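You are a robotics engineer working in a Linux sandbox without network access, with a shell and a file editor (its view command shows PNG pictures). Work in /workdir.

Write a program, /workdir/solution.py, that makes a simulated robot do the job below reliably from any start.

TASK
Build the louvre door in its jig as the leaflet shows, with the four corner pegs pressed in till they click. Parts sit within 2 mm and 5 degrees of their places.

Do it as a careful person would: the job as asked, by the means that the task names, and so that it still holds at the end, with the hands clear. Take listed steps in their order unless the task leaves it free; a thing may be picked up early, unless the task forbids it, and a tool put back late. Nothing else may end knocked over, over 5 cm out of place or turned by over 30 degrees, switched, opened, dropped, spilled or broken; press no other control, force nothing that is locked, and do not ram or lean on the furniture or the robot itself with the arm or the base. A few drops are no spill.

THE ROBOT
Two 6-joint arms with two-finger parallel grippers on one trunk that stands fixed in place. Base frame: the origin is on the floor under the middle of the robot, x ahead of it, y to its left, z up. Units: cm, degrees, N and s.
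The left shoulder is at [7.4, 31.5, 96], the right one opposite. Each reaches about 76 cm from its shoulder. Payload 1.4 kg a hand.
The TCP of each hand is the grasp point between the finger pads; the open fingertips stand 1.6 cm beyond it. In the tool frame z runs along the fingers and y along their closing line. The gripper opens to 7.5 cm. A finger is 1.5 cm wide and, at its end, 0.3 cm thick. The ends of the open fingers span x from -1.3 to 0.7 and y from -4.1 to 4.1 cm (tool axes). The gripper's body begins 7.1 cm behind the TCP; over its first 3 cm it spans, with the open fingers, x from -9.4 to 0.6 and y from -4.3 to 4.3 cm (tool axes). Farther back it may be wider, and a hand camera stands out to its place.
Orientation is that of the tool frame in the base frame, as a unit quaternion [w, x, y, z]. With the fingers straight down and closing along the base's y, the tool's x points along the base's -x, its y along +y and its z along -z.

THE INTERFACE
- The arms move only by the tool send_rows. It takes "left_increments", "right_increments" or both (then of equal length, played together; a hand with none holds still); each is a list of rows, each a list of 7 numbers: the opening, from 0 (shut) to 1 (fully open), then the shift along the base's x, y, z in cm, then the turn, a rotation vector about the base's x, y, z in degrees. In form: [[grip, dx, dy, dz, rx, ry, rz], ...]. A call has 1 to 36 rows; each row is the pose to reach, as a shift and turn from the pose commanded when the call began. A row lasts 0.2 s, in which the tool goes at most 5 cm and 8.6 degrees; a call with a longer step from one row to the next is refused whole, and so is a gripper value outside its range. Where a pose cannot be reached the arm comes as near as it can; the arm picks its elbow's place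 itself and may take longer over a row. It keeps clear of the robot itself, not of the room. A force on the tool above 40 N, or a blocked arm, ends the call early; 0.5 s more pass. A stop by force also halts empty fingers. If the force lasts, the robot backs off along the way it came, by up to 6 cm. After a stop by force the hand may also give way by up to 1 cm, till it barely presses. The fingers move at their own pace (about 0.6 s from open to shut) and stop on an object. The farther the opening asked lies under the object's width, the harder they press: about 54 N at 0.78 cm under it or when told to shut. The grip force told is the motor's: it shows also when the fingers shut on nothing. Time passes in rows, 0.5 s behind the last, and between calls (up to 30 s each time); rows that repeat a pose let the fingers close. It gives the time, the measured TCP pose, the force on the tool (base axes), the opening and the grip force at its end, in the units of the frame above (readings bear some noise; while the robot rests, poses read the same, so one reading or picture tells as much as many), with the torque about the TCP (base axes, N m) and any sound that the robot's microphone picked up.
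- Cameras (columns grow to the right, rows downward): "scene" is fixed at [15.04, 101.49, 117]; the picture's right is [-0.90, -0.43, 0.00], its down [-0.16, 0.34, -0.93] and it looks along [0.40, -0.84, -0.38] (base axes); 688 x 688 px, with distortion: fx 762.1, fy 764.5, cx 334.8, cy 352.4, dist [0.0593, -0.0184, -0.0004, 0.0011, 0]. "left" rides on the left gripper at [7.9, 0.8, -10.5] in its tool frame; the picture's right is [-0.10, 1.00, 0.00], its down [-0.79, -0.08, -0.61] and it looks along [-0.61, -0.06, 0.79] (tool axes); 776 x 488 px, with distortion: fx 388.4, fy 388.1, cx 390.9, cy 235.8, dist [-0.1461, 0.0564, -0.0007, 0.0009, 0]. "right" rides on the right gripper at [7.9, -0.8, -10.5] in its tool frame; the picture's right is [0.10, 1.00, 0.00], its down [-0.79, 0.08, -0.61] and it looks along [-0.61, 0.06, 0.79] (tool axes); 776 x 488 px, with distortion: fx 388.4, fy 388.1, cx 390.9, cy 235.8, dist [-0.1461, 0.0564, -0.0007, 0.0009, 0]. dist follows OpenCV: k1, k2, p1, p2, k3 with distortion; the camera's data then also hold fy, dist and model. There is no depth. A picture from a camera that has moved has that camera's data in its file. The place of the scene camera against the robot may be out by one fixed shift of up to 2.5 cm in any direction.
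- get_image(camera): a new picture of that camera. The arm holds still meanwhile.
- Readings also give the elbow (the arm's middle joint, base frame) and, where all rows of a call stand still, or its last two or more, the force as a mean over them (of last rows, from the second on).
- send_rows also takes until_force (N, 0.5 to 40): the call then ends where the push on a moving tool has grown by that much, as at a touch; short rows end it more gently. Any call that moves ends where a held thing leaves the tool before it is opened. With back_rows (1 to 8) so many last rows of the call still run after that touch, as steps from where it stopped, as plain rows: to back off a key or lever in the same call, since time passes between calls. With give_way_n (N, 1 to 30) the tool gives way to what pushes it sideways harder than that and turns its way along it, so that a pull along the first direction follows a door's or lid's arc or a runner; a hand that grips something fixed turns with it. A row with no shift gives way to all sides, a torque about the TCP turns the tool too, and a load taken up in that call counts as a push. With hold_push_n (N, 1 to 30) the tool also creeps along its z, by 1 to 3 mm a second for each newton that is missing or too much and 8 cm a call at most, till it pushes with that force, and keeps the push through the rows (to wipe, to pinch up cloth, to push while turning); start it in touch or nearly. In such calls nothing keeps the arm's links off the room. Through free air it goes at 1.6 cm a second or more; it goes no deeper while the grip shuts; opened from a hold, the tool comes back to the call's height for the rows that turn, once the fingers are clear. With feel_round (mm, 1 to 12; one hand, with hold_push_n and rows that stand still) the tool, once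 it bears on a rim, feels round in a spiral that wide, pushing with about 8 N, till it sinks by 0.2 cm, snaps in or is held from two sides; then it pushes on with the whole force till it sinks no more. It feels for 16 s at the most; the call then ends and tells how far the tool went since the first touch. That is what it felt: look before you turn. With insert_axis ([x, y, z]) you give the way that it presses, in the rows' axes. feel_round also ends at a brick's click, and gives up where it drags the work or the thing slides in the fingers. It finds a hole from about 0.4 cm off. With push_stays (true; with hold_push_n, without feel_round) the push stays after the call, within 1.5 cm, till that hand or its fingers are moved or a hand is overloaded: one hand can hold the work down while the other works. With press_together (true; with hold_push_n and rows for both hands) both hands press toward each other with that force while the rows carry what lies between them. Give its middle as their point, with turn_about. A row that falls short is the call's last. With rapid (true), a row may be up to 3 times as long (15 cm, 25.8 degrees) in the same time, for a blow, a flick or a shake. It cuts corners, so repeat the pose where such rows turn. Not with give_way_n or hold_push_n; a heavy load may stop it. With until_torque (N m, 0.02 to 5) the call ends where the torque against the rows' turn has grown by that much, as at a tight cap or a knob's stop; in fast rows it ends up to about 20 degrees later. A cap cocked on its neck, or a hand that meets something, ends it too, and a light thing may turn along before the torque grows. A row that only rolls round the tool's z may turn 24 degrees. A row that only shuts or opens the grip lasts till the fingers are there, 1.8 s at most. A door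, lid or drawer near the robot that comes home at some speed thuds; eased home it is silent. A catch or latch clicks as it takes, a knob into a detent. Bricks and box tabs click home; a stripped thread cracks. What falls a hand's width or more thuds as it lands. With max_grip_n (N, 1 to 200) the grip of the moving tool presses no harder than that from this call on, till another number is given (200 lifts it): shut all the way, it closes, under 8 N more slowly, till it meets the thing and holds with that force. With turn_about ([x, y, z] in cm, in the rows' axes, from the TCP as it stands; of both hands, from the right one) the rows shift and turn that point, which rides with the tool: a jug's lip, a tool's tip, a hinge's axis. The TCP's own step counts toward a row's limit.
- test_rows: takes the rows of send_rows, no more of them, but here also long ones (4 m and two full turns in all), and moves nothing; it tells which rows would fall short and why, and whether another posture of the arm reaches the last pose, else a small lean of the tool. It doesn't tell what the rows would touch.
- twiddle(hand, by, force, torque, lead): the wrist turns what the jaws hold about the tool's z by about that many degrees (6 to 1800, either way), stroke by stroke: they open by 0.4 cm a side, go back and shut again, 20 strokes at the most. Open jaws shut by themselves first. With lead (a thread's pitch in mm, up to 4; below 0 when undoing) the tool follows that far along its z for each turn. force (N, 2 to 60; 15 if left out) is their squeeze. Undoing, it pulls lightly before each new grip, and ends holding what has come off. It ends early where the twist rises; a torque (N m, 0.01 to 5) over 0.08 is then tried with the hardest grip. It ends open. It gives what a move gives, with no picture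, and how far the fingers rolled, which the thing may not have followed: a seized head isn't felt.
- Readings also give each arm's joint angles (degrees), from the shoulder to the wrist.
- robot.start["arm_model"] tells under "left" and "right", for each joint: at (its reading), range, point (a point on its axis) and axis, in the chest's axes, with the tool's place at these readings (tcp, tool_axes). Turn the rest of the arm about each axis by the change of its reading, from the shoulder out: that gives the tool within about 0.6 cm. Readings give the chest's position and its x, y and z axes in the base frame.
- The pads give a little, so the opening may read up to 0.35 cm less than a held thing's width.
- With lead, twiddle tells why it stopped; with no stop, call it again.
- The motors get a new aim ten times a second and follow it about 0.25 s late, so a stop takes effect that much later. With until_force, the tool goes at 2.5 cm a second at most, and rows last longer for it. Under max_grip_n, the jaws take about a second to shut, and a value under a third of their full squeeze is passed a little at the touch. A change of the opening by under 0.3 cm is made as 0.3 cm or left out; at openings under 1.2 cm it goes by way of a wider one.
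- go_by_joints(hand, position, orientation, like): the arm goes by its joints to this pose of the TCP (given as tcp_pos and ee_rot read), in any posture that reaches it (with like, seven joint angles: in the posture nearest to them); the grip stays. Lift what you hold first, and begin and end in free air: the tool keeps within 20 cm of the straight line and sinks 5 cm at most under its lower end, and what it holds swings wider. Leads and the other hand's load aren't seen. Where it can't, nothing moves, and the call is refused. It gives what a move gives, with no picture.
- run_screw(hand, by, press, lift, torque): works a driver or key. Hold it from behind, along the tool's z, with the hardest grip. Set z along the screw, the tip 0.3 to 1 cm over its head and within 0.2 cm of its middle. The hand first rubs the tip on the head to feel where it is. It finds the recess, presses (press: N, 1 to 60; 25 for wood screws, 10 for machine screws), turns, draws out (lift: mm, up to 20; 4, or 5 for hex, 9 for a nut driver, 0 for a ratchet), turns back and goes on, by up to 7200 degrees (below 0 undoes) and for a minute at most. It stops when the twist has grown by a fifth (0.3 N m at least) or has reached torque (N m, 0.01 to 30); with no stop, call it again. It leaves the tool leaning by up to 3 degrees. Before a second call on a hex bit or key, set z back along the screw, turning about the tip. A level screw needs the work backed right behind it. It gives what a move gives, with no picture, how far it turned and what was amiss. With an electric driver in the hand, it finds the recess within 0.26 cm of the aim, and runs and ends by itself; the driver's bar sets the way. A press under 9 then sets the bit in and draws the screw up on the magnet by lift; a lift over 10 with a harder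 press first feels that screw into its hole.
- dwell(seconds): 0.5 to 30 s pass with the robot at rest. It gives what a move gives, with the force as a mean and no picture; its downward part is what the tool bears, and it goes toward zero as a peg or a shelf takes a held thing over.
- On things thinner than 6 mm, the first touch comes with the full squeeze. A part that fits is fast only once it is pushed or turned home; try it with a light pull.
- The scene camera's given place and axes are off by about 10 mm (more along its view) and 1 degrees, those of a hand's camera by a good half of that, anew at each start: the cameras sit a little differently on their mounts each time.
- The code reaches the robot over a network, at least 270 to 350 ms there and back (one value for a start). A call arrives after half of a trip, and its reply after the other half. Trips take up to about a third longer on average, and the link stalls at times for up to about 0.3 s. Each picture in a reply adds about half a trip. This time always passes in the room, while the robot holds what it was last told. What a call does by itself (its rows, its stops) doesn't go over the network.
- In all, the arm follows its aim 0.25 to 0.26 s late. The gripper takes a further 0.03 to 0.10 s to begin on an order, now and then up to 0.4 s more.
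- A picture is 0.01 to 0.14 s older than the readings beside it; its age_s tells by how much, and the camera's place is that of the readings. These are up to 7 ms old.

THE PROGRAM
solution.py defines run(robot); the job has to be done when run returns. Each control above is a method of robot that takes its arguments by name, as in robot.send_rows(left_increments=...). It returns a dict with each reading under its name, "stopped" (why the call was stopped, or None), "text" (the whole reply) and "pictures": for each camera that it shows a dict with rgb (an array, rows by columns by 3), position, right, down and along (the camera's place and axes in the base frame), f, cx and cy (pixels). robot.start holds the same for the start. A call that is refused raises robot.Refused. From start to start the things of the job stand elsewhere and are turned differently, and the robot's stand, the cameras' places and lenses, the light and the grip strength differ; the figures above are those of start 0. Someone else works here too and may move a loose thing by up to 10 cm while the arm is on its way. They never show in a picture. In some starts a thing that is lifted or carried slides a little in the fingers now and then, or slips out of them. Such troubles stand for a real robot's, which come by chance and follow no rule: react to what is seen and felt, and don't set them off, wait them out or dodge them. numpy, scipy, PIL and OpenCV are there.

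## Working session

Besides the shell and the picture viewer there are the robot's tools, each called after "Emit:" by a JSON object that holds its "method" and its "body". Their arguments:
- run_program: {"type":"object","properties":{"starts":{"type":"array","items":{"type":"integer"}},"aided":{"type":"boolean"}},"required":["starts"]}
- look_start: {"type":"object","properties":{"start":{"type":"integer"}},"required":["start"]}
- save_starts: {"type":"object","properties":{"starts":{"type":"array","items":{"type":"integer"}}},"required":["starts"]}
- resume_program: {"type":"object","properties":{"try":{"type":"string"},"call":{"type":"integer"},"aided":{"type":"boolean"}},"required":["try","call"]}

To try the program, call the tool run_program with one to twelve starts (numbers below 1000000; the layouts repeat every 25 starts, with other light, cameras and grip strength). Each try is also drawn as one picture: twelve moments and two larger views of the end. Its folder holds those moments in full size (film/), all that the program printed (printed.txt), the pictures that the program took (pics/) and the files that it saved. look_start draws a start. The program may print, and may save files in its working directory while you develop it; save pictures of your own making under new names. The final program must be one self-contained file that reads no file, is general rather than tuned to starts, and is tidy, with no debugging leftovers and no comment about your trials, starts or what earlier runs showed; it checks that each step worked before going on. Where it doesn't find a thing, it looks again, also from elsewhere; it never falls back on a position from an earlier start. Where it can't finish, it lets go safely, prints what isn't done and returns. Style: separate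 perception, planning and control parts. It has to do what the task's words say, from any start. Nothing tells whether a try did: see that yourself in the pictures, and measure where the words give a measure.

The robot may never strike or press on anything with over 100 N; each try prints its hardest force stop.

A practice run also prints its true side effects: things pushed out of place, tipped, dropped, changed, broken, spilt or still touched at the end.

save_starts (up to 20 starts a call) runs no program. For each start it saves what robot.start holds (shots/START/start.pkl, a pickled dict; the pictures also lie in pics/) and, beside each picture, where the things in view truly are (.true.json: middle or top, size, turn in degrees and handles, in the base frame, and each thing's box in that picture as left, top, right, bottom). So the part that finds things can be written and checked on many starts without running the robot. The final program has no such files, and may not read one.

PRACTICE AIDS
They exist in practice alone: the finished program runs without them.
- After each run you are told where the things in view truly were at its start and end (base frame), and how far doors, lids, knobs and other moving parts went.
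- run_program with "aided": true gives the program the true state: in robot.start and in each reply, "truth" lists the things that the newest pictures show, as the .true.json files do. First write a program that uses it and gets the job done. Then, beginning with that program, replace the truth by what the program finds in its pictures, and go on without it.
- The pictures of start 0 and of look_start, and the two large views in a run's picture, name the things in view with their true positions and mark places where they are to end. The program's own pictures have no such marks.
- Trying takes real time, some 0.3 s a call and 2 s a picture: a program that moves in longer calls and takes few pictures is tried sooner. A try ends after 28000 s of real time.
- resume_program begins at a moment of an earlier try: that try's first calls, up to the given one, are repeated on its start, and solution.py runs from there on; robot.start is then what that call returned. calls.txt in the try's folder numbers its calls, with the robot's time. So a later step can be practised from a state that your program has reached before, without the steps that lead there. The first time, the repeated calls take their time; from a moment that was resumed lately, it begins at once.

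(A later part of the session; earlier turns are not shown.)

```bash
cd /workdir; cat src/e_parts.py src/e_scene.py
```

```text
# ======================================================================================
# The parts and their seats
# ======================================================================================

def is_jig_green(rgb):
    return (rgb[..., 1] > rgb[..., 0] - 4) & (rgb[..., 1] > 60)


def is_pale_wood(rgb):
    return (rgb[..., 0] > 110) & (rgb[..., 1] > 0.68 * rgb[..., 0]) & (rgb[..., 1] < 1.04 * rgb[..., 0])


def is_brown_wood(rgb):
    return (rgb[..., 0] > 40) & (rgb[..., 1] < 0.86 * rgb[..., 0]) & (rgb[..., 2] > 0.25 * rgb[..., 0])


def is_any_wood(rgb):
    return is_pale_wood(rgb) | is_brown_wood(rgb)


def is_jig_or_door(rgb):
    return is_jig_green(rgb) | is_any_wood(rgb)


def is_dark_wood(rgb):
    return (rgb[..., 0] < 210) & (rgb[..., 1] < 0.74 * rgb[..., 0]) & (rgb[..., 2] > 0.2 * rgb[..., 0])


@dataclasses.dataclass(eq=False)
class Kind:
    """A sort of part."""

    name: str
    count: int
    shape: Shape
    size: tuple             # half sizes
    has_colour: object
    symmetries: list        # the turns that leave it as it is
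    askew: tuple            # how far it may be off a level rest: height, roll, pitch
    least_share: float      # of its edges that the pictures must show
    grip_depth: float = 0   # of the fingertips under its top
    grip_offset: float = 0  # from its middle toward the camera, so that an end is in view

    @property
    def lies(self):
        """The ways in which it may lie: rolls about its length that look alike from above, and the heights of its top."""
        supports = np.array([BENCH, TRAY_TOP, 76.0, JIG_FLOOR + PANEL, 77.7, JIG_FLOOR + DOOR_TOP])
        if self is PEG:
            return [((0,), supports + 0.5)]
        if self is SLAT:
            return [((0,), (77.7,)), ((90,), supports + 0.6)]
        if self is STRIP:
            return [((0, 180, 38, -38), supports + 1.5), ((90, -90), supports + 3.4)]
        return [((0, 180), supports + 2.8), ((90, -90), supports + 3.6)]

    @property
    def corners(self):
        return np.array(list(itertools.product(BOTH, BOTH, BOTH))) * self.size

    def coloured(self, view, place, others):
        """The share of the points on the part's top that have its colour."""
        length, width, _ = np.minimum(self.size, 9)
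        along = np.linspace(-0.8, 0.8, 12) * length
        points = apply(place, np.c_[along, np.resize([0.3, -0.3], 12) * width, 0 * along])
        points[:, 2] += 0.85 / np.max(np.abs(place[2, :3]) / self.size) if self is not PEG else 0.15
        points = points[view.shows(points) & ~others.hide(points, view.camera[:3, 3])]
        return min(1.0, self.has_colour(view.colours(points)).mean() / 0.8) if len(points) else 1.0


AS_IT_IS, END_FOR_END = [np.eye(4)], [np.eye(4), turn(z=180)]
ANY_WAY = END_FOR_END + [turn(x=180), turn(y=180)]
ROUND = [end @ turn(x=angle) for end in END_FOR_END for angle in range(0, 360, 10)]

LEFT_STILE = Kind("left stile", 1, stile_shape(1), (14.5, 1.8, 1.4), is_pale_wood, AS_IT_IS, (0.25, 2, 2), 0.7, 1.7, 2.5)
RIGHT_STILE = Kind("right stile", 1, stile_shape(-1), (14.5, 1.8, 1.4), is_pale_wood, AS_IT_IS, (0.25, 2, 2), 0.7, 1.7, 2.5)
RAIL = Kind("rail", 2, rail_shape(), (11.5, 1.8, 1.4), is_pale_wood, END_FOR_END, (0.25, 2, 2), 0.7, 1.7, 4.5)
PEG = Kind("peg", 4, PegShape(), (1.5, 0.49, 0.49), is_dark_wood, ROUND, (0.35, 0.01, 7), 0.48, 0.95, 0.0)
SLAT = Kind("slat", 10, slat_shape(), (8.65, 0.31, 1.3), is_pale_wood, ANY_WAY, (0.25, 3, 1), 0.55, 1.2, 3.0)
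STRIP = Kind("cover strip", 2, strip_shape(), (10.8, 1.7, 0.42), is_brown_wood, END_FOR_END, (0.4, 8, 3), 0.6, 0.7, 4.5)
TRAY = Kind("tray", 1, tray_shape(), (9.5, 1.18, 0.5), is_any_wood, AS_IT_IS, (0.2, 0.5, 0.5), 0.55)


class Part:
    """A loose part: its pose in the base frame, how sure that is, and how well the pictures bore it out."""

    def __init__(self, kind, place, cov):
        self.kind, self.pose, self.cov = kind, place, cov
        self.hits = self.seen = self.looks = 0
        self.sought = False

    @property
    def blocks(self):
        return self.kind.shape.blocks.moved(self.pose)

    @property
    def spine(self):
        return apply(self.pose, np.outer(np.linspace(-0.9, 0.9, 9), (self.kind.size[0], 0, 0)))

    @property
    def way_out(self):
        """A slat that stands in slots is drawn out along them."""
        edgewise = self.pose[:3, 2] * np.sign(self.pose[2, 2])
        return edgewise if self.kind is SLAT and edgewise[2] > 0.6 else UP

    @property
    def share(self):
        return self.hits / max(self.seen, 1)

    @property
    def merit(self):
        return self.hits - 0.8 * (self.seen - self.hits)

    def rests_on(self, solids):
        """Whether it is neither within these solids nor up in the air."""
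        gaps = solids.distance(self.spine)
        outside = np.median(gaps) > (0.05 if self.kind is PEG else -0.25) and gaps.min() > -0.15 - 0.08 * self.kind.size[0]
        return outside and (gaps.min() < max(self.kind.size[1:]) + 0.7 or self.spine[:, 2].min() < 77.2)

    def unsteadiness(self, solids):
        """How far it is from lying at rest: sunk into these solids, or leaning on nothing."""
        gaps = solids.distance(self.spine)
        leaning = abs(gaps[:5].min() - gaps[4:].min()) if self.kind is PEG and abs(self.pose[2, 0]) < 0.9 else 0
        return max(0, 0.3 - gaps.min()) + max(0, leaning - 0.2)

    def overlaps(self, other):
        """Whether this is only another reading of the other part, at much the same place."""
        lifts = np.outer(np.arange(-2, 2.1, 0.5), (0, 0, 1))
        body = Blocks([other.pose], [other.kind.size])
        return np.mean(np.min([body.distance(self.spine + lift) for lift in lifts], 0) < (1.2 if self.kind is SLAT else 0.3)) > 0.3


# How a part is led into its seat: one end goes in first and finds its stop, then the rest follows.
# Each station gives the shift along and across the part, the height, the dip of the first end, the roll and the yaw.
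LEAD_IN = {
    "stile": [(-0.45, -0.4, 2.4, 3.2, 0, 0), (-0.45, -0.4, 1.05, 3.2, 0, 0), (0.6, -0.4, 1.0, 3.2, 0, 0),
              (0.55, -0.4, 0.42, -0.6, 0, 0), (0.1, 0.75, 0.4, -0.6, 0, 1.2), (0.05, 0.7, -0.6, 0, 0, 1.2),
              (0, 0.3, -0.8, 0, 0, 0.3)],
    "rail": [(-0.35, -0.5, 2.7, 4, 8, 0), (-0.35, -0.5, 1.45, 4, 8, 0), (0.7, -0.5, 1.35, 4, 8, 0), (0.7, -0.5, 0.8, 0, 8, 0),
             (0.4, 0.5, 0.6, 0, 2, 0), (0.2, 0.4, -0.6, 0, 0, 0), (-0.2, 0, -1.2, 0, -1, 0), (0, 0, -1.2, 0, 0, 0)],
    "peg": [(-0.38, 0, 1.5, 32, 0, 0), (-0.38, 0, 0.5, 32, 0, 0), (0.6, 0, 0.55, 32, 0, 0), (0.5, 0, 0.4, 16, 0, 0),
            (0.3, 0, 0.2, 0, 0, 0), (0, 0, -0.3, 0, 0, 0)],
    "slat": [(-0.17, 0.27, 4.5, 7, 0, -0.6), (-0.17, 0.27, 3.0, 7, 0, -0.6), (0.7, 0.2, 2.45, 7, 0, -0.6),
             (0.7, -0.3, 2.35, 7, 0, -0.6), (1.0, 0.2, 1.6, 1, 0, -0.6), (0.7, 0.15, 0.8, -0.5, 0, -0.4),
             (0.1, 0.05, -0.5, 0, 0, 0)],
    "strip": [(0, -0.4, 1.9, 0, 18, 0), (0, -0.4, 0.55, 0, 18, 0), (0, 0.5, 0.45, 0, 18, 0), (0, 0.3, 0.2, 0, 9, 0),
              (0, 0.15, -0.1, 0, 0, 0), (0, 0, -1.0, 0, 0, 0)],
}
# After each miss, pegs and strips are aimed a little aside.
AIMS = {PEG: ((0, 0), (0.15, 0.3), (0.15, -0.3), (-0.3, 0), (0, 0), (0.4, 0)), STRIP: ((0, 0), (0.3, 0.1), (-0.3, 0.1))}


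class Seat:
    """A part's place in the jig's frame, with the parts that guide it there and the side on which it has a stop."""

    def __init__(self, name, kind, nominal, lead_in, guides=(), stop_side=1):
        self.name, self.kind, self.nominal = name, kind, nominal
        self.lead_in, self.guides, self.stop_side = lead_in, guides, stop_side
        self.grip_depth, self.drop = kind.grip_depth, 0.7 if kind is STRIP else 0.45  # how high the part may be let go
        self.taken, self.done, self.presses, self.misses = None, False, 0, 0

    def stations(self, tool):
        """The tool's poses on the way in, for a tool that has this pose once the part is home."""
        if self.kind is PEG:
            lean = tool[:3, 2] + 0.1 * tool[:3, 0]
            foot = shift(*self.pose[:3, 3] - (0, 0, PegShape.HALF)) @ turn(z=np.degrees(np.arctan2(lean[1], lean[0])))
        else:
            foot = self.pose @ shift(z=self.kind.shape.points[:, 2].min())
        side, aims = self.stop_side, AIMS.get(self.kind, [(0, 0)])
        aim = foot @ shift(*aims[self.misses % len(aims)])
        return np.array([aim @ shift(along, side * across, height) @ turn(y=dip, z=side * yaw) @ turn(x=-side * roll)
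                         for along, across, height, dip, roll, yaw in self.lead_in]) @ inverse(foot) @ tool

    @property
    def pose(self):
        """Where the part belongs, given where its guides have come to lie."""
        moves = [to_twist(inverse(self.nominal) @ level(guide.taken @ inverse(guide.nominal), 0) @ self.nominal)
                 for guide in self.guides]
        return self.nominal @ from_twist(np.mean(moves, 0)) if moves else self.nominal

    @property
    def poses(self):
        return [self.pose @ symmetry for symmetry in self.kind.symmetries]

    @property
    def way_out(self):
        return UP if self.kind is PEG else self.pose[:3, 2]

    def height_of(self, place):
        """How far a part with this pose stands out of the seat; being aside counts, too."""
        home = self.turned_like(self.pose, place)
        marks = np.outer(BOTH, (1.5, 0, 0)) if self.kind is PEG else self.kind.corners
        offsets = apply(place, marks) - apply(home, marks)
        heights = offsets @ self.way_out
        return max(heights.max(), np.linalg.norm(offsets - np.outer(heights, self.way_out), axis=1).max() - 0.35)

    def note(self, place):
        """A part with this pose has been seen to sit here."""
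        place = self.turned_like(place, self.nominal)
        self.taken = place if self.kind in (PEG, SLAT) else level(place, self.nominal[2, 3])

    def turned_like(self, seat_pose, place):
        """The one among the equal poses in this seat that is nearest to the given pose."""
        return max((seat_pose @ symmetry for symmetry in self.kind.symmetries),
                   key=lambda option: np.sum(option[:3, :3] * place[:3, :3]))


def leaflet_steps():
    """The seats, step by step."""
    sides, ends = {"left": 1, "right": -1}, {"far": 1, "near": -1}
    stiles = [Seat(f"{side} stile", kind, shift(0, 9.7 * sides[side], 1.4), LEAD_IN["stile"], (), sides[side])
              for side, kind in zip(sides, (LEFT_STILE, RIGHT_STILE))]
    rails = [Seat(f"{end} rail", RAIL, shift(12.7 * ends[end], 0, 1.4) @ turn(z=90), LEAD_IN["rail"], stiles, ends[end])
             for end in ends]
    pegs = [Seat(f"{end} {side} peg", PEG, shift(12.7 * ends[end], 9.7 * sides[side], 3.6) @ turn(y=90), LEAD_IN["peg"], [rail])
            for end, rail in zip(ends, rails) for side in sides]
    slats = [Seat(f"slat {k + 1}", SLAT, shift(9 - 2 * k, 0, 1.65) @ turn(y=-SLANT) @ turn(z=90), LEAD_IN["slat"], stiles)
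             for k in (9, *range(9))]
    # A finger that went deep would be wedged between the nearest slat and the rail: that slat slides home by itself.
    slats[0].grip_depth, slats[0].drop, slats[0].lead_in = 0.8, 1.0, LEAD_IN["slat"][:-1] + [(0.1, 0.05, 0.45, 0, 0, 0)]
    strips = [Seat(f"{side} cover strip", STRIP, shift(0, 9.7 * sides[side], DOOR_TOP + 0.42), LEAD_IN["strip"], [stile])
              for side, stile in zip(sides, stiles)]
    return stiles, rails, pegs, slats, strips


# ======================================================================================
# Perception: the jig and the parts on the bench
# ======================================================================================

JIG = jig_shape()
CHEST = sum((Blocks.box((-5.6, -2.3, -11), (5.6, 2.3, 5), pose(arm_base(hand), rot(z=angle)))
             for hand in HANDS for angle in range(0, 180, 45)), Blocks.box((-15, -43.8, 79), (16.3, 43.8, 85.2)))
ARM_NOISE = spread(0.08, 0.08, 0.08, 0.15, 0.15, 0.15)
PLAY = spread(0.03, 0.03, 0.01, 0.05, 0.03, 0.15)


class Scene:
    """What is known about the bench."""

    def __init__(self, calibration):
        self.calibration, self.parts, self.steps = calibration, [], leaflet_steps()
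        self.load, self.vacated, self.failed_grips = None, {}, []
        self.fixtures = CHEST + Blocks.box((0, -120, 60), (120, 120, BENCH))
        self.first_jig, self.red_at_foot = None, 0.0

    @property
    def jig(self):
        return self.calibration.jig()

    @property
    def seats(self):
        return list(itertools.chain(*self.steps))

    def door(self, without=None):
        """The jig with the parts in it as one shape."""
        shape = Shape()
        shape.include(JIG, np.eye(4))
        for seat in self.seats:
            if seat.taken is not None and seat is not without:
                shape.include(seat.kind.shape, seat.taken)
        return shape

    def mark_out(self):
        """The work is laid out round the jig; the leaflet leans back on a stand behind it, and a wall may be at the bench's end."""
        self.first_jig = self.jig
        middle = shift(*self.jig[:2, 3], BENCH)
        self.fixtures += Blocks.box((0, -29, -1), (12, 29, 32), middle @ shift(22) @ turn(y=24))
        self.fixtures += Blocks.box((-80, -90, 0), (80, -76, 80), middle)

    def in_work_area(self, place):
        x, y = (place - self.first_jig)[:2, 3]
        return -30 < x < 22 and abs(y) < 62

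    def loose(self, *without):
        return sum((part.blocks for part in self.parts if part not in without), Blocks())

    def obstacles(self, *without):
        return self.fixtures + self.door().blocks.moved(self.jig) + self.loose(*without)

    def over_jig(self, place):
        return (np.abs(inverse(self.jig) @ place)[:2, 3] < (15, 12.5)).all()

    def known(self, kind):
        return [part for part in self.parts if part.kind is kind]

    def missing(self, kind):
        return kind.count - len(self.known(kind)) - sum(seat.kind is kind and seat.taken is not None for seat in self.seats)

    def arm_doubt(self, view, place):
        """Covariance of a pose in a picture that stems from the arm, as a twist about that pose."""
        if view.doubt is None:
            view.doubt = self.calibration.tool_spread(view.hand, backward(view.hand, view.reading)) + 2 * ARM_NOISE
        return carry_spread(view.doubt, inverse(place) @ view.tool)

    # ---- the jig

    def find_jig(self, view, expected=()):
        """Search the whole picture for the jig."""
        self.calibration.hold_jig()
        colour = is_jig_green if self.steps[0][0].taken is None else is_jig_or_door
        guesses = [guess @ turn(z=90 * round((heading(self.jig) - heading(guess)) / 90))
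                   for guess in itertools.islice(propose([view], (16.1, 13.3), colour, JIG_FLOOR), 3)]
        guesses += [guess @ turn(z=90) for guess in guesses[:2] if self.first_jig is None]
        fits = [locate(view, self.door(), guess, self.arm_doubt(view, guess) + spread(2.5, 2.5, 0.1, 0.1, 0.1, 5),
                       self.hiding(view), searches=3, enough=0.76) for guess in [*guesses, *expected]]
        LOG("    find jig", [(fit.count, round(fit.share, 2), fit.pose[:2, 3].round(1).tolist()) for fit in fits])  # dev
        fits = [fit for fit in fits if fit.share > 0.6 and fit.count > 90]
        if not fits:
            return None
        fit = max(fits, key=lambda fit: fit.merit)
        self.calibration.forget_jig(fit.pose)
        return self.learn(view, fit)

    def hiding(self, view):
        """What may hide the door in this picture."""
        load = self.load
        held = load.part.kind.shape.blocks.moved(view.tool @ load.held) if load and load.hand == view.hand else Blocks()
        return held + self.loose() + CHEST

    def sight_jig(self, view, least_share=0.5):
        """The jig's pose as this picture shows it, or None."""
        self.calibration.loosen_jig(0.04, 0.08)
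        fit = locate(view, self.door(), self.jig, self.arm_doubt(view, self.jig), self.hiding(view), enough=0.72)
        LOG(f"    door v{view.number} n={fit.count} s={fit.share:.2f}", to_twist(inverse(view.tool) @ self.jig @ inverse(fit.pose) @ view.tool))  # dev
        if fit.share < least_share or fit.count < 30:
            return None
        return self.learn(view, fit)

    def sight_strained(self, view):
        """The jig's pose in a picture taken while the arm bears on it and bends, or None; that teaches nothing."""
        cov = self.arm_doubt(view, self.jig) + spread(0.25, 0.25, 0.25, 0.4, 0.4, 0.4)
        fit = locate(view, self.door(), self.jig, cov, self.hiding(view), enough=0.72)
        LOG(f"    strained v{view.number} n={fit.count} s={fit.share:.2f}", to_twist(inverse(self.jig) @ fit.pose))  # dev
        return fit.pose if fit.share > 0.6 and fit.count > 25 else None

    def learn(self, view, fit):
        tool_in_jig = inverse(fit.pose) @ view.tool
        cov = carry_spread(2 * np.linalg.inv(fit.information + 0.1 * np.eye(6)), inverse(tool_in_jig)) + ARM_NOISE
        self.calibration.learn(view.hand, backward(view.hand, view.reading), tool_in_jig, cov)
        view.tool = self.calibration.truly(view.hand, view.reading)
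        return view.tool @ inverse(tool_in_jig)

    def weigh_corners(self, view, jig):
        """Gather evidence on which end of the jig has the red corners."""
        for end, side in itertools.product(BOTH, BOTH):
            points = apply(jig, [(end * 15.3, side * y, 1.0) for y in (9.5, 10.3, 11.0)]
                           + [(end * x, side * 12.3, 1.0) for x in (12.5, 13.3, 14.0)])
            red, green, _ = view.colours(points[view.shows(points)]).T
            self.red_at_foot -= end * np.sum((red - green) / (red + green + 1) - 0.2)

    def sight_seated(self, view, jig, seat, guess, cov):
        """Fit a part that lies in the jig; the poses are in the jig's frame."""
        fit = locate(view, seat.kind.shape, jig @ guess, cov, self.hiding(view) + self.door(seat).blocks.moved(jig))
        fit.pose = inverse(jig) @ fit.pose
        return fit

    def sight_in_seat(self, view, jig, seat):
        """The fit of the part that was put into this seat, or None."""
        kind = seat.kind
        covs = [spread(0.8, 0.08, 0.08, 0.01, 2, 2)] if kind is PEG else \
            [spread(0.12, 0.1, 0.15, 1, 0.6, 0.5), spread(0.5, 0.4, 0.8, 5, 3, 2)]
        fits = [self.sight_seated(view, jig, seat, seat.taken, cov) for cov in covs]
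        LOG("      in seat", [(fit.count, round(fit.share, 2)) for fit in fits])  # dev
        fit = fits[0] if fits[0].share > fits[-1].share - 0.12 else fits[-1]
        return fit if fit.share > kind.least_share and fit.count > 12 else None

    def sight_guides(self, view, jig, seat):
        """The parts that lead another one in have some play in the jig."""
        for guide in seat.guides:
            fit = self.sight_seated(view, jig, guide, guide.taken, PLAY)
            if fit.share > 0.6:
                guide.taken = level(fit.pose, guide.nominal[2, 3])

    # ---- loose parts

    def follow(self, part, views, others, most=4):
        """Correct a part's pose by each picture that shows it; gives its pose as the last of them shows it."""
        def cover(view):
            return (view.shows(part.spine) / np.linalg.norm(part.spine - view.camera[:3, 3], axis=1)).mean()

        shown = None
        for view in sorted((view for view in views if cover(view) > 0.003), key=cover, reverse=True)[:most]:
            total = part.cov + self.arm_doubt(view, part.pose)
            fit = locate(view, part.kind.shape, part.pose, total, others, searches=1 + 2 * (len(views) == 1))
            move = to_twist(inverse(part.pose) @ fit.pose)
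            coloured = part.kind.coloured(view, fit.pose, others) if len(views) > 1 else 1.0
            part.hits += coloured * fit.count - move @ np.linalg.solve(total, move)
            part.seen += len(fit.seen)
            if coloured * fit.share > 0.4 and fit.count > 12:
                gain, shown = part.cov @ np.linalg.inv(total), fit
                part.pose = part.pose @ from_twist(gain @ move)
                part.cov, part.looks = part.cov - gain @ (total - fit.cov) @ gain.T, part.looks + 1
            elif part.seen > 100 and part.share < 0.3:
                break
        return shown

    def sight_close(self, view, part, others):
        """The part's pose as a picture from just above it shows it, or None."""
        kind, length, cov = part.kind, part.kind.size[0], part.cov + self.arm_doubt(view, part.pose)
        narrow, wide = spread(0.07 * length, 0.05, 0.05, 0, 0, 0), spread(0.3 * length, 0.4, 0.3, 0, 8 / length, 10 / length)
        fit, _ = locate_either(view, kind.shape, part.pose, cov + narrow, cov + wide, others)
        LOG(f"    part v{view.number}", fit.count, round(fit.share, 2), to_twist(inverse(part.pose) @ fit.pose))  # dev
        return fit.pose if fit.share > min(kind.least_share, 0.6) - 0.05 and fit.count > 12 else None

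    def candidates(self, views, kinds, rolls, heights):
        """Parts of these like kinds, rolled about their length by one of these angles, that the pictures may show."""
        first, others, missing = kinds[0], self.obstacles(), sum(map(self.missing, kinds))
        length, width, depth = np.take(first.size, [0, 2, 1] if rolls[0] % 180 else [0, 1, 2])
        cov = spread(0.1 * length + 0.3, 0.3, *first.askew, 1 + 10 / length)
        clear = []
        for group in [views] + [[view] for view in views]:
            if len(clear) >= missing + (first is PEG and missing):
                return
            for height in heights:
                tops = (top for top in propose(group, (min(length, 11.2), width), first.has_colour, height)
                        if self.in_work_area(top) and others.distance(top[None, :3, 3])[0] > 0.2 + 0.6 * (first is SLAT))
                for top in itertools.islice(tops, missing + 3):
                    tries = [Part(kind, top @ shift(z=-depth) @ turn(z=yaw) @ turn(x=roll), carry_spread(cov, turn(x=-roll)))
                             for kind in kinds for roll in rolls for yaw in ((0,) if kind.symmetries[1:] else (0, 180))]
                    if any(map(tries[0].overlaps, clear)):
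                        continue
                    for part in tries:
                        self.follow(part, views, others)
                    best = max(tries, key=lambda part: part.merit)
                    if np.median(others.distance(best.spine)) > depth - 0.7:
                        clear += [best] if best.share > first.least_share + 0.15 and best.looks >= 2 else []
                        yield best

    def reconsider(self, part, views):
        """The best reading of a part that may lean in any way, by all these pictures."""
        kind, others, length = part.kind, self.obstacles(), part.kind.size[0]
        wide = spread(0.3 + 0.08 * length, 0.4, 0.6, 0.01 if kind is PEG else 20, 2 + 30 / length, 1 + 25 / length)
        starts, tries = [part.pose] * 4, [part.pose]
        if kind is PEG:
            starts += [level(part.pose) @ turn(z=yaw) @ turn(y=dip) for yaw in range(0, 360, 45) for dip in (25, 65)]
        else:
            starts += [part.pose @ turn(x=roll) for roll in (40, -40)]
            starts += [part.pose @ shift(x) for x in (2, -2, 4, -4) if kind in (LEFT_STILE, RIGHT_STILE)]  # the slots look alike
            wide = carry_spread(wide, pose(matrix=part.pose[:3, :3].T @ level(part.pose)[:3, :3]))
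        for start in starts:
            tries.append(search_pose(views, kind.shape, search_pose(views, kind.shape, start, wide, others), wide / 6, others))
        tries = [Part(kind, place, wide / 12) for place in tries]
        if kind is PEG:
            flat = spread(0.4, 0.4, 0.4, 0.01, 0.5, 18)
            tries += [Part(kind, search_pose(views, kind.shape, level(part.pose), flat, others), flat / 12) for _ in range(2)]
        for again in tries:
            self.follow(again, views, others, most=5)
        return max((again for again in tries if again.rests_on(others)), default=Part(kind, part.pose, wide),
                   key=lambda again: again.merit - 40 * again.unsteadiness(others))

    def best_of(self, parts):
        """These readings of missing parts, best first, as long as any is missing and no known part has that place."""
        for part in sorted(parts, key=lambda part: -part.merit):
            if self.missing(part.kind) > 0 and not any(map(part.overlaps, self.parts)):
                yield part

    def add(self, part):
        """Note a loose part; it cannot be inside what it lies on."""
        up = np.abs(part.pose[2, :3])
        depth = PegShape.RADIUS if part.kind is PEG and up[0] < 0.7 else np.min(part.kind.size / np.maximum(up, 1e-6))
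        below = part.pose[:3, 3] - np.outer(np.arange(0, depth, 0.02), UP)
        part.pose = shift(z=0.02 * np.sum(self.obstacles().distance(below) < 0)) @ part.pose
        self.parts.append(part)
        LOG(f"  found {part.kind.name} {part.pose[:3, 3]} yaw {heading(part.pose):.0f} tilt {tilt(part.pose):.0f} share {part.share:.2f}")  # dev

    def discover(self, views, kinds, rolls, heights):
        """Note the parts of these kinds that are still missing and that the pictures show."""
        for part in self.best_of(self.candidates(views, kinds, rolls, heights)):
            if part.share > part.kind.least_share + 0.05 and part.looks >= 2:
                self.add(part)

    def strays(self, views, kind):
        """Readings of a part of this kind that may have come to lie in any way and on anything."""
        guesses, readings = [], []
        for rolls, heights in kind.lies:
            guesses += self.candidates(views, (kind,), rolls, heights)
        for guess in self.best_of(guesses):
            if len(readings) < 8 and not any(part.share > 0.72 and guess.overlaps(part) for part in readings):
                readings.append(self.reconsider(guess, views))
        return readings

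    # ---- the part in the hand

    def sight_load(self, view):
        """Correct the held part's pose in the tool frame; tells whether it has slid in the fingers."""
        kind, held = self.load.part.kind, self.load.held
        wobble = 3 if kind is STRIP and tilt(self.load.part.pose) > 20 else 0.7
        steady, loose = (carry_spread(cov, inverse(held) @ shift(z=1.0))
                         for cov in (spread(0.16, 0.04, 0.1, 0.5, 0.6, 0.5), spread(0.5, 0.04, 0.5, wobble, 7, wobble)))
        fit, slid = locate_either(view, kind.shape, view.tool @ held, steady, loose, handicap={SLAT: 25, PEG: 5, STRIP: 4}.get(kind, 1))
        if fit.share < 0.4:
            swivelled = (view.tool @ shift(z=1) @ turn(y=angle) @ shift(z=-1) @ held for angle in (15, -15, 30, -30, 45, -45))
            fits = [locate(view, kind.shape, guess, loose) for guess in swivelled]
            LOG("      swivelled", [(fit.count, round(fit.share, 2)) for fit in fits])  # dev
            fit, slid = max((fit for fit in fits if fit.share > 0.55 and fit.count > 12), key=lambda fit: fit.merit, default=fit), True
        LOG(f"    held v{view.number} n={fit.count} s={fit.share:.2f}", to_twist(inverse(held) @ inverse(view.tool) @ fit.pose), "SLID" * slid)  # dev
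        if fit.share > 0.4:
            self.load.held = inverse(view.tool) @ fit.pose
        return slid
```

```bash
cd /workdir; cat src/j_handler.py src/k_job.py
```

```text
# ======================================================================================
# Control: taking, laying down, inserting and pressing parts, and shifting the jig
# ======================================================================================

class Lost(Trouble):
    """A part is not where it should be."""

    def __init__(self, kind, near):
        super().__init__(f"a {kind.name} was lost")
        self.kind, self.near = kind, near


class Handler:
    def __init__(self, rig, scout):
        self.rig, self.scout, self.scene = rig, scout, rig.scene
        self.strokes, self.barred = 0, []

    def pick(self, plan):
        """Take the part and lift it; from then on plan.held is its pose in the tool frame."""
        scene, part, kind = self.scene, plan.part, plan.part.kind
        away = part.way_out
        hover = shift(*away * HOVER) @ part.pose @ inverse(plan.held)
        if kind is STRIP and self.rig.can_go(plan.hand, hover @ shift(2.2), plan.opening):
            hover = hover @ shift(2.2)  # from there both its ends are in view
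        arm = self.rig.go(plan.hand, hover, plan.opening)
        place = scene.sight_close(arm.look(), part, scene.obstacles(part))
        scene.parts.remove(part)
        if place is None and not part.sought:
            raise Lost(kind, part.pose[:3, 3])
        if place is None and kind is not PEG:
            raise Trouble(f"what looked like a {kind.name} is none")
        part.pose = part.pose if place is None else place
        tool = part.pose @ inverse(plan.held)
        above = shift(*away * (kind.grip_depth + 0.5)) @ tool
        arm.move(above)
        arm.settle(above, tolerance=0.18)
        on_ground = abs(part.pose[2, 0]) < 0.7 if kind is PEG else away is UP and tilt(part.pose) > 20
        if on_ground:
            part.pose = shift(z=-arm.touch_down(tool)) @ part.pose
        else:
            arm.move(tool, step=0.8)
            arm.settle(tool, tolerance=0.2, tries=2)
        LOG("    at grip", to_twist(inverse(tool) @ arm.tool))  # dev
        if on_ground and kind is STRIP or plan.roll and kind is SLAT:
            arm.grip(0, max_grip_n=4)
            LOG(f"    light width {arm.width:.2f}", to_twist(inverse(tool) @ arm.tool))  # dev
        plan.held = centred(kind, inverse(arm.tool) @ part.pose)
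        if plan.roll and kind is SLAT:
            arm.move(shift(*away * 1.6) @ tool, step=0.4)
        arm.grip(0, max_grip_n=200)
        if not arm.holds(plan.width):
            LOG(f"    width {arm.width:.2f}")  # dev
            scene.failed_grips.append(tool)
            arm.grip(max(plan.opening, arm.width + 0.6))
            arm.move(shift(*away * HOVER) @ tool)
            raise Lost(kind, part.pose[:3, 3])
        scene.load = plan
        scene.vacated.setdefault(kind, []).append(part.pose)
        arm.move(shift(*away * HOVER) @ tool, step=1.2)
        if kind is SLAT and plan.width < 1 or kind is not PEG and scene.over_jig(part.pose):
            part.pose = spare_place(scene, plan)
        self.check_load()

    def check_load(self):
        load = self.scene.load
        arm = self.rig.arms[load.hand]
        if arm.width < load.width - 0.4:
            self.scene.load = None
            raise Lost(load.part.kind, (arm.tool @ load.held)[:3, 3])

    def carry(self, tool):
        """Bring the held part to this pose of the tool, and see how it sits in the fingers; gives a picture from there."""
        scene, load = self.scene, self.scene.load
        arm = self.rig.go(load.hand, shift(z=1.0) @ tool @ shift(-1.2 if load.part.kind is SLAT else 1.0, 0.6, 0))
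        before = arm.look()
        arm.move(tool)
        view = arm.look()
        self.check_load()
        load.has_slid |= scene.sight_load(view.in_common(before))
        return view

    def hand_over(self, seat):
        """Let the other hand take the held part, in a way that suits this seat."""
        scene, load = self.scene, self.scene.load
        plan = plan_hand_over(scene, load, seat)
        if plan is None:
            self.put_back()
            raise Trouble(f"the {seat.name} cannot be handed over")
        LOG("== hand over", round(plan.cost, 1), plan.part.pose[:3, 3], (plan.part.pose @ inverse(load.held))[:3, 2], (plan.part.pose @ inverse(plan.held))[:3, 2], "held", plan.held[:3, 3], plan.held[:3, 0])  # dev
        self.carry(plan.part.pose @ inverse(load.held))
        giver, taker = self.rig.arms[load.hand], self.rig.arms[plan.hand]
        part = Part(seat.kind, giver.tool @ load.held, spread(0.7, 0.7, 0.7, 3, 3, 3))
        others, tool = gripper_blocks(load.width).moved(giver.tool), part.pose @ inverse(plan.held)
        self.rig.join(plan.hand, tool @ shift(z=-DRAW_BACK), plan.opening, part.blocks)
        for back in (HOVER + 2, HOVER - 1):
            taker.move(tool @ shift(z=-back))
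            place = scene.sight_close(taker.look(), part, others.moved(part.pose @ inverse(giver.tool @ load.held)))
            if place is None:
                taker.move(tool @ shift(z=-DRAW_BACK))
                raise Trouble(f"the {seat.name} is not seen in the other hand")
            part.pose, part.cov, tool = place, spread(0.1, 0.1, 0.1, 1, 1, 1), place @ inverse(plan.held)
        taker.settle(tool @ shift(z=-2.2), tolerance=0.18)
        taker.move(tool, step=0.8)
        taker.settle(tool, tolerance=0.2, tries=2)
        plan.held = centred(seat.kind, inverse(taker.tool) @ part.pose)
        LOG("    at grip", to_twist(inverse(tool) @ taker.tool))  # dev
        taker.grip(0, max_grip_n=200)
        taken = taker.holds(plan.width)
        leaver = giver if taken else taker
        leaver.grip(leaver.width + 1.6)
        leaver.move(leaver.tool @ shift(z=-DRAW_BACK))
        if not taken:
            raise Trouble(f"the other hand did not get hold of the {seat.name}")
        plan.part.pose, scene.load = spare_place(scene, plan), plan
        self.check_load()

    def sight_target(self, tool, sure):
        """Look at the held part and at the door from this pose; gives the picture and the jig's pose as it shows it."""
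        view = self.carry(tool)
        return view, self.scout.sight_jig(view, 0.5 if sure else 0.7)

    def release(self, away):
        """Ease off, open and draw back this way."""
        load, self.scene.load = self.scene.load, None
        arm = self.rig.arms[load.hand]
        tool = arm.tool
        arm.move(tool)
        arm.grip(load.width + (0.5 if load.part.kind is SLAT else 1.2))
        arm.move(shift(*away * HOVER) @ tool, step=1.0)
        return arm.look()

    def lay_down(self, place):
        """Put the held part down with this pose, and see how it has come to lie."""
        load, kind = self.scene.load, self.scene.load.part.kind
        arm = self.rig.go(load.hand, shift(z=HOVER / 2) @ place @ inverse(load.held))
        arm.settle(shift(z=HOVER / 2) @ place @ inverse(load.held))
        arm.move(shift(z=-0.35) @ place @ inverse(load.held), step=0.7)
        self.check_load()
        view = self.release(UP)
        part = Part(kind, place, carry_spread(spread(0.4, 0.8, 0.04, 0.5, 0.5, 1 + 10 / kind.size[0]), pose(matrix=place[:3, :3].T @ level(place)[:3, :3])))
        fit = self.scene.follow(part, [view], self.scene.obstacles())
        LOG(f"    laid v{view.number}", fit and (fit.count, round(fit.share, 2), to_twist(inverse(place) @ fit.pose)))  # dev
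        if fit is None:
            raise Lost(kind, place[:3, 3])
        self.scene.add(part)

    def relay(self, sure):
        """Lay the held part on the jig's panel."""
        load = self.scene.load
        _, jig = self.sight_target(shift(z=HOVER) @ self.scene.jig @ load.target @ inverse(load.held), sure)
        self.lay_down(jig @ load.target)

    def put_back(self):
        """Put the held part down where it was taken."""
        load = self.scene.load
        self.carry(shift(z=HOVER) @ load.part.pose @ inverse(load.held))
        self.lay_down(load.part.pose)

    def insert(self, sure):
        """Lead the held part into its seat and let go of it there."""
        scene, load = self.scene, self.scene.load
        seat, kind = load.seat, load.part.kind

        def home():
            return seat.turned_like(seat.pose, load.target)

        def stations(jig):
            return jig @ seat.stations(home() @ inverse(load.held))

        def off():  # dev
            t, p = jig @ home(), arm.tool @ load.held  # dev
            s = (jig @ seat.pose)[:3, :3]  # dev
            return np.r_[s.T @ (p[:3, 3] - t[:3, 3]), s.T @ rotvec(p[:3, :3] @ t[:3, :3].T)]  # dev

        arm = self.rig.arms[load.hand]
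        aside = shift(-1.8 * (kind is SLAT))  # a slat's pale end is seen best against the dark panel
        for _ in range({SLAT: 1, PEG: 3, STRIP: 3}.get(kind, 2)):  # a slat that hangs up swivels in the fingers, and has to be taken anew
            view, jig = self.sight_target(shift(z=1.0) @ stations(scene.jig)[0] @ aside, sure)
            scene.sight_guides(view, jig, seat)
            above, *onward = path = stations(jig)
            if load.has_slid and not all(map(arm.reaches, path)):
                break
            arm.move(above, step=0.8)
            arm.settle(above, apply(load.held, kind.corners), tolerance=0.15)
            LOG("   above  ", off())  # dev
            for count, tool in enumerate(onward):
                if not (arm.push(tool, -3 * UP) if kind is PEG and count else arm.move(tool, step=0.4)):
                    break
                LOG("   station", off())  # dev
            self.check_load()
            shown, away = scene.sight_strained(arm.look()), jig[:3, :3] @ seat.way_out
            LOG("   DEPTH", seat.name, round(seat.height_of(inverse(jig) @ arm.tool @ load.held), 2), shown is not None and round(seat.height_of(inverse(shown) @ arm.tool @ load.held), 2))  # dev
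            if seat.height_of(inverse(jig if shown is None else shown) @ arm.tool @ load.held) < seat.drop:
                seat.note(seat.pose)
                return self.release(away)
            seat.misses += 1
            arm.move(shift(*away * ((above - arm.tool)[:3, 3] @ away + 1)) @ arm.tool, step=0.8)
        self.put_back()
        raise Trouble(f"the {seat.name} does not go in")

    def press(self, point):
        """Press on a point of the door with the shut fingertips; gives a picture from there and whether it clicked."""
        scene = self.scene
        hand, tool = next(press_poses(scene, point), (None, None))
        if hand is None:
            raise Trouble("the place to press on is out of reach")
        arm = self.rig.go(hand, shift(z=3) @ scene.jig @ tool, opening=0)
        tool = self.scout.sight_jig(arm.look()) @ tool
        arm.move(shift(z=0.7) @ tool)
        arm.settle(shift(z=0.7) @ tool)
        clicked = arm.press(tool)
        arm.move(arm.tool, step=1.0)
        arm.move(shift(z=3) @ tool, step=1.0)
        return arm.look(), clicked

    def grasp_jig(self, arm, tool):
        """From above it, see where the jig is and grip it with this pose of the tool in its frame; gives the jig's pose or None."""
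        jig = self.scene.sight_jig(arm.look())
        if jig is not None:
            arm.move(shift(z=2) @ jig @ tool)
            arm.settle(shift(z=2) @ jig @ tool)
            arm.move(jig @ tool, step=0.8)
            arm.settle(jig @ tool, tolerance=0.2, tries=2)
            arm.grip(0, max_grip_n=200)
        return jig

    def turn_jig(self):
        """Lift the empty jig with both hands and turn it toward the way that the leaflet shows it."""
        scene, arms, opening = self.scene, self.rig.arms, CORNER_WIDTH + 1.2
        paths = plan_turn(scene)
        if paths is None:
            raise Trouble("the jig cannot be turned round")
        grips = {hand: inverse(scene.jig) @ path[0] for hand, path in paths.items()}
        self.rig.go("right", shift(z=HOVER) @ paths["right"][0], opening)
        self.rig.join("left", shift(z=HOVER) @ paths["left"][0], opening)
        try:
            if all(self.grasp_jig(arm, grips[hand]) is not None and arm.holds(CORNER_WIDTH) for hand, arm in arms.items()):
                paths = {hand: path @ inverse(path[0]) @ arms[hand].tool for hand, path in paths.items()}
                send({arms[hand]: list(map(arms[hand].as_read, path)) for hand, path in paths.items()})
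                for hand, arm in arms.items():
                    LOG("   turned", hand, round(arm.width, 2), to_twist(inverse(paths[hand][-1]) @ arm.tool), arm.force)  # dev
                    if arm.holds(CORNER_WIDTH):
                        arm.move(shift(z=(paths[hand][-1] - arm.tool)[2, 3]) @ arm.tool, step=0.8)
                        scene.calibration.forget_jig(arm.tool @ inverse(grips[hand]))
        finally:
            for arm in arms.values():
                arm.grip(opening)
                arm.move(shift(z=HOVER) @ arm.tool, step=1.0)
        self.scout.find_jig("left")

    def shift_jig(self, seat):
        """Slide the jig on its mat, stroke by stroke, to where the arms reach this seat."""
        scene = self.scene
        for tolerance in (1.6, 1.0, 1.0, 1.2, 1.6):
            goal, free = working_place(scene, seat), [hand for hand in HANDS if self.rig.carried(hand) is None]
            if jig_miss(scene.jig, goal) < tolerance or sum(jig_miss(place, goal) < 1.5 for place in self.barred) > 1:
                return
            if self.strokes > 24 or not (stroke := plan_haul(scene, goal, free)):
                return
            LOG("   jig", scene.jig[:2, 3], round(heading(scene.jig), 1), "miss", round(jig_miss(scene.jig, goal), 1))  # dev
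            hand, tool, opening, end = stroke
            self.strokes += 1
            arm = self.rig.go(hand, shift(z=HOVER) @ scene.jig @ tool, opening)
            jig = self.grasp_jig(arm, tool)
            if jig is not None:
                held = inverse(arm.tool) @ jig
                if arm.haul(end @ inverse(jig @ tool) @ arm.tool):
                    self.barred.append(goal)
                scene.calibration.forget_jig(arm.tool @ held)
                arm.grip(opening)
                arm.move(shift(z=HOVER) @ arm.tool, step=1.0)
            self.scout.find_jig(hand)


# ======================================================================================
# The job
# ======================================================================================

class Job:
    def __init__(self, robot):
        self.rig = Rig(robot)
        self.scene, self.scout = self.rig.scene, Scout(self.rig)
        self.handler = Handler(self.rig, self.scout)

    def fetch(self, seat):
        """Take up a part for this seat."""
        plan = plan_next(self.scene, seat)
        if plan is None:
            self.scout.survey_anew(seat.kind)
            plan = plan_next(self.scene, seat)
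        if plan is None:
            raise Trouble(f"there is no {seat.kind.name} in reach")
        LOG("==", seat.name, plan.hand, "cost", round(plan.cost, 1), "to seat" if plan.seat else "to hand" if plan.target is None else "to rest", plan.part.pose[:3, 3], "roll", plan.roll, "held", plan.held[:3, 3], plan.held[:3, 0])  # dev
        taken_from = plan.part.pose
        self.handler.pick(plan)
        if seat.kind is SLAT and plan.seat and plan.cost > 7 and np.linalg.norm((plan.part.pose - taken_from)[:2, 3]) > 2.5:
            self.handler.put_back()  # into a handier slot of the rack, for a better grip

    def looks_at(self, seat, view):
        """This picture, if any, and then more of them from round the seat; slats and strips have to be seen from the side."""
        hand = view.hand if view and seat.kind is not STRIP else HANDS[int((self.scene.jig @ seat.pose)[1, 3] < 0)]
        sides = {SLAT: ((-65, -8), (-110, 0), (-40, -15)), STRIP: ((-85, 15), (-60, 25), (-105, 5))}
        yield from [view] if view and seat.kind not in sides else []
        for yaw, pitch in sides.get(seat.kind, ((-40, 15), (-85, 15), (0, 15))):
            yield self.rig.look_at(hand, (self.scene.jig @ seat.pose)[:3, 3], 20 if seat.kind is PEG else 26, yaw * SIDE[hand], pitch)

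    def inspect(self, seat, first_view=None):
        """See how the part in this seat sits; one that has gone astray counts as loose again."""
        scene, kind, amiss = self.scene, seat.kind, []
        for view in self.looks_at(seat, first_view):
            jig = scene.sight_jig(view) if view is first_view else self.scout.sight_jig(view)
            fit = None if jig is None else scene.sight_in_seat(view, jig, seat)
            LOG(f"  RESULT {seat.name} v{view.number}", fit and (fit.count, round(fit.share, 2), to_twist(inverse(seat.turned_like(seat.nominal, fit.pose)) @ fit.pose), round(seat.height_of(fit.pose), 2)))  # dev
            if fit and seat.height_of(fit.pose) < 0.25:
                return seat.note(fit.pose)
            amiss += [fit] if fit else []
            if len(amiss) > 1 and amiss[0].share + amiss[1].share > 1.4:
                break
        seat.taken, seat.presses = None, 0
        if not amiss:
            raise Lost(kind, (scene.jig @ seat.pose)[:3, 3])
        fit = max(amiss, key=lambda fit: fit.merit)
        scene.add(Part(kind, scene.jig @ fit.pose, fit.cov))
        raise Trouble(f"the {seat.name} does not sit right")

    def advance(self, seat, sure):
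        """Do the next thing that this seat needs."""
        self.handler.shift_jig(seat)
        if abs(heading(self.scene.jig)) > 45:
            self.handler.turn_jig()
        elif seat.taken is None:
            if self.scene.load is None:
                self.fetch(seat)
            elif self.scene.load.target is None:
                self.handler.hand_over(seat)
            elif self.scene.load.seat is None:
                self.handler.relay(sure)
            else:
                self.inspect(seat, self.handler.insert(sure))
                seat.done = seat.kind is not PEG
        elif seat.kind is PEG:
            view, clicked = self.handler.press(seat.taken[:3, 3] + (0, 0, PegShape.HALF))
            seat.presses += 1
            self.inspect(seat, view)
            seat.done = clicked or seat.presses > 1 and seat.taken[2, 3] < 2.2
        else:
            self.inspect(seat)
            seat.done = True

    def fill(self, seat):
        """Work on this seat till its part is home; what goes wrong is cleared up and tried anew."""
        troubles = 0
        for _ in range(40):
            if seat.done:
                return
            try:
                try:
                    self.advance(seat, sure=troubles > 0)
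                except Trouble:
                    if self.scene.load:
                        self.handler.check_load()
                    raise
            except Lost as lost:
                LOG("LOST", lost, lost.near)  # dev
                self.scout.search(lost.kind, lost.near)
            except Trouble as trouble:
                LOG("TROUBLE", trouble)  # dev
                troubles += 1
                if troubles > 5:
                    raise
        raise Trouble(f"the {seat.name} is not in")

    def review(self, step):
        """Look over the parts of a step once more; gives those that this picture does not bear out, which count as not done."""
        scene = self.scene
        hand = min(self.rig.busy, default="left")
        view = self.rig.look_at(hand, scene.jig[:3, 3] - (2, 0, 0), 32, -20 * SIDE[hand], 10)
        jig = scene.sight_jig(view)
        for seat in step:
            fit = None if jig is None else scene.sight_in_seat(view, jig, seat)
            LOG(f"  review {seat.name} v{view.number}", fit and (fit.count, round(fit.share, 2), round(seat.height_of(fit.pose), 2)))  # dev
            seat.done = fit is not None and seat.height_of(fit.pose) < 0.3
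        return [seat for seat in step if not seat.done]

    def build(self):
        if self.scene.first_jig is None:  # dev
            self.scout.calibrate()
            for hand in ("right", "left"):
                self.scout.survey(hand)
        for step in self.scene.steps:
            if all(seat.done for seat in step) and step is not self.scene.steps[-1]: continue  # dev
            for seat in step:
                if not seat.done: checkpoint(self)  # dev
                self.fill(seat)
            for _ in range(2 * (step[0].kind is not PEG)):
                doubted = self.review(step)
                for seat in doubted:
                    self.fill(seat)
                if not doubted:
                    break

    def finish(self):
        """Put down what is still held, and take the hands away."""
        with contextlib.suppress(Trouble):
            if self.scene.load:
                self.handler.put_back()
        with contextlib.suppress(Trouble):
            if self.scene.load:
                self.handler.lay_down(spare_place(self.scene, self.scene.load))
        for hand in HANDS:
            with contextlib.suppress(Trouble):
                self.rig.park(hand)


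def run(robot):
    job = Job(robot)
    try:
        job.build()
    except Trouble as trouble:
        print(f"Stopped: {trouble}.")
    finally:
        job.finish()
    undone = [seat.name for seat in job.scene.seats if not seat.done]
    print("Not done: " + ", ".join(undone) if undone else "The louvre door is built.")
```

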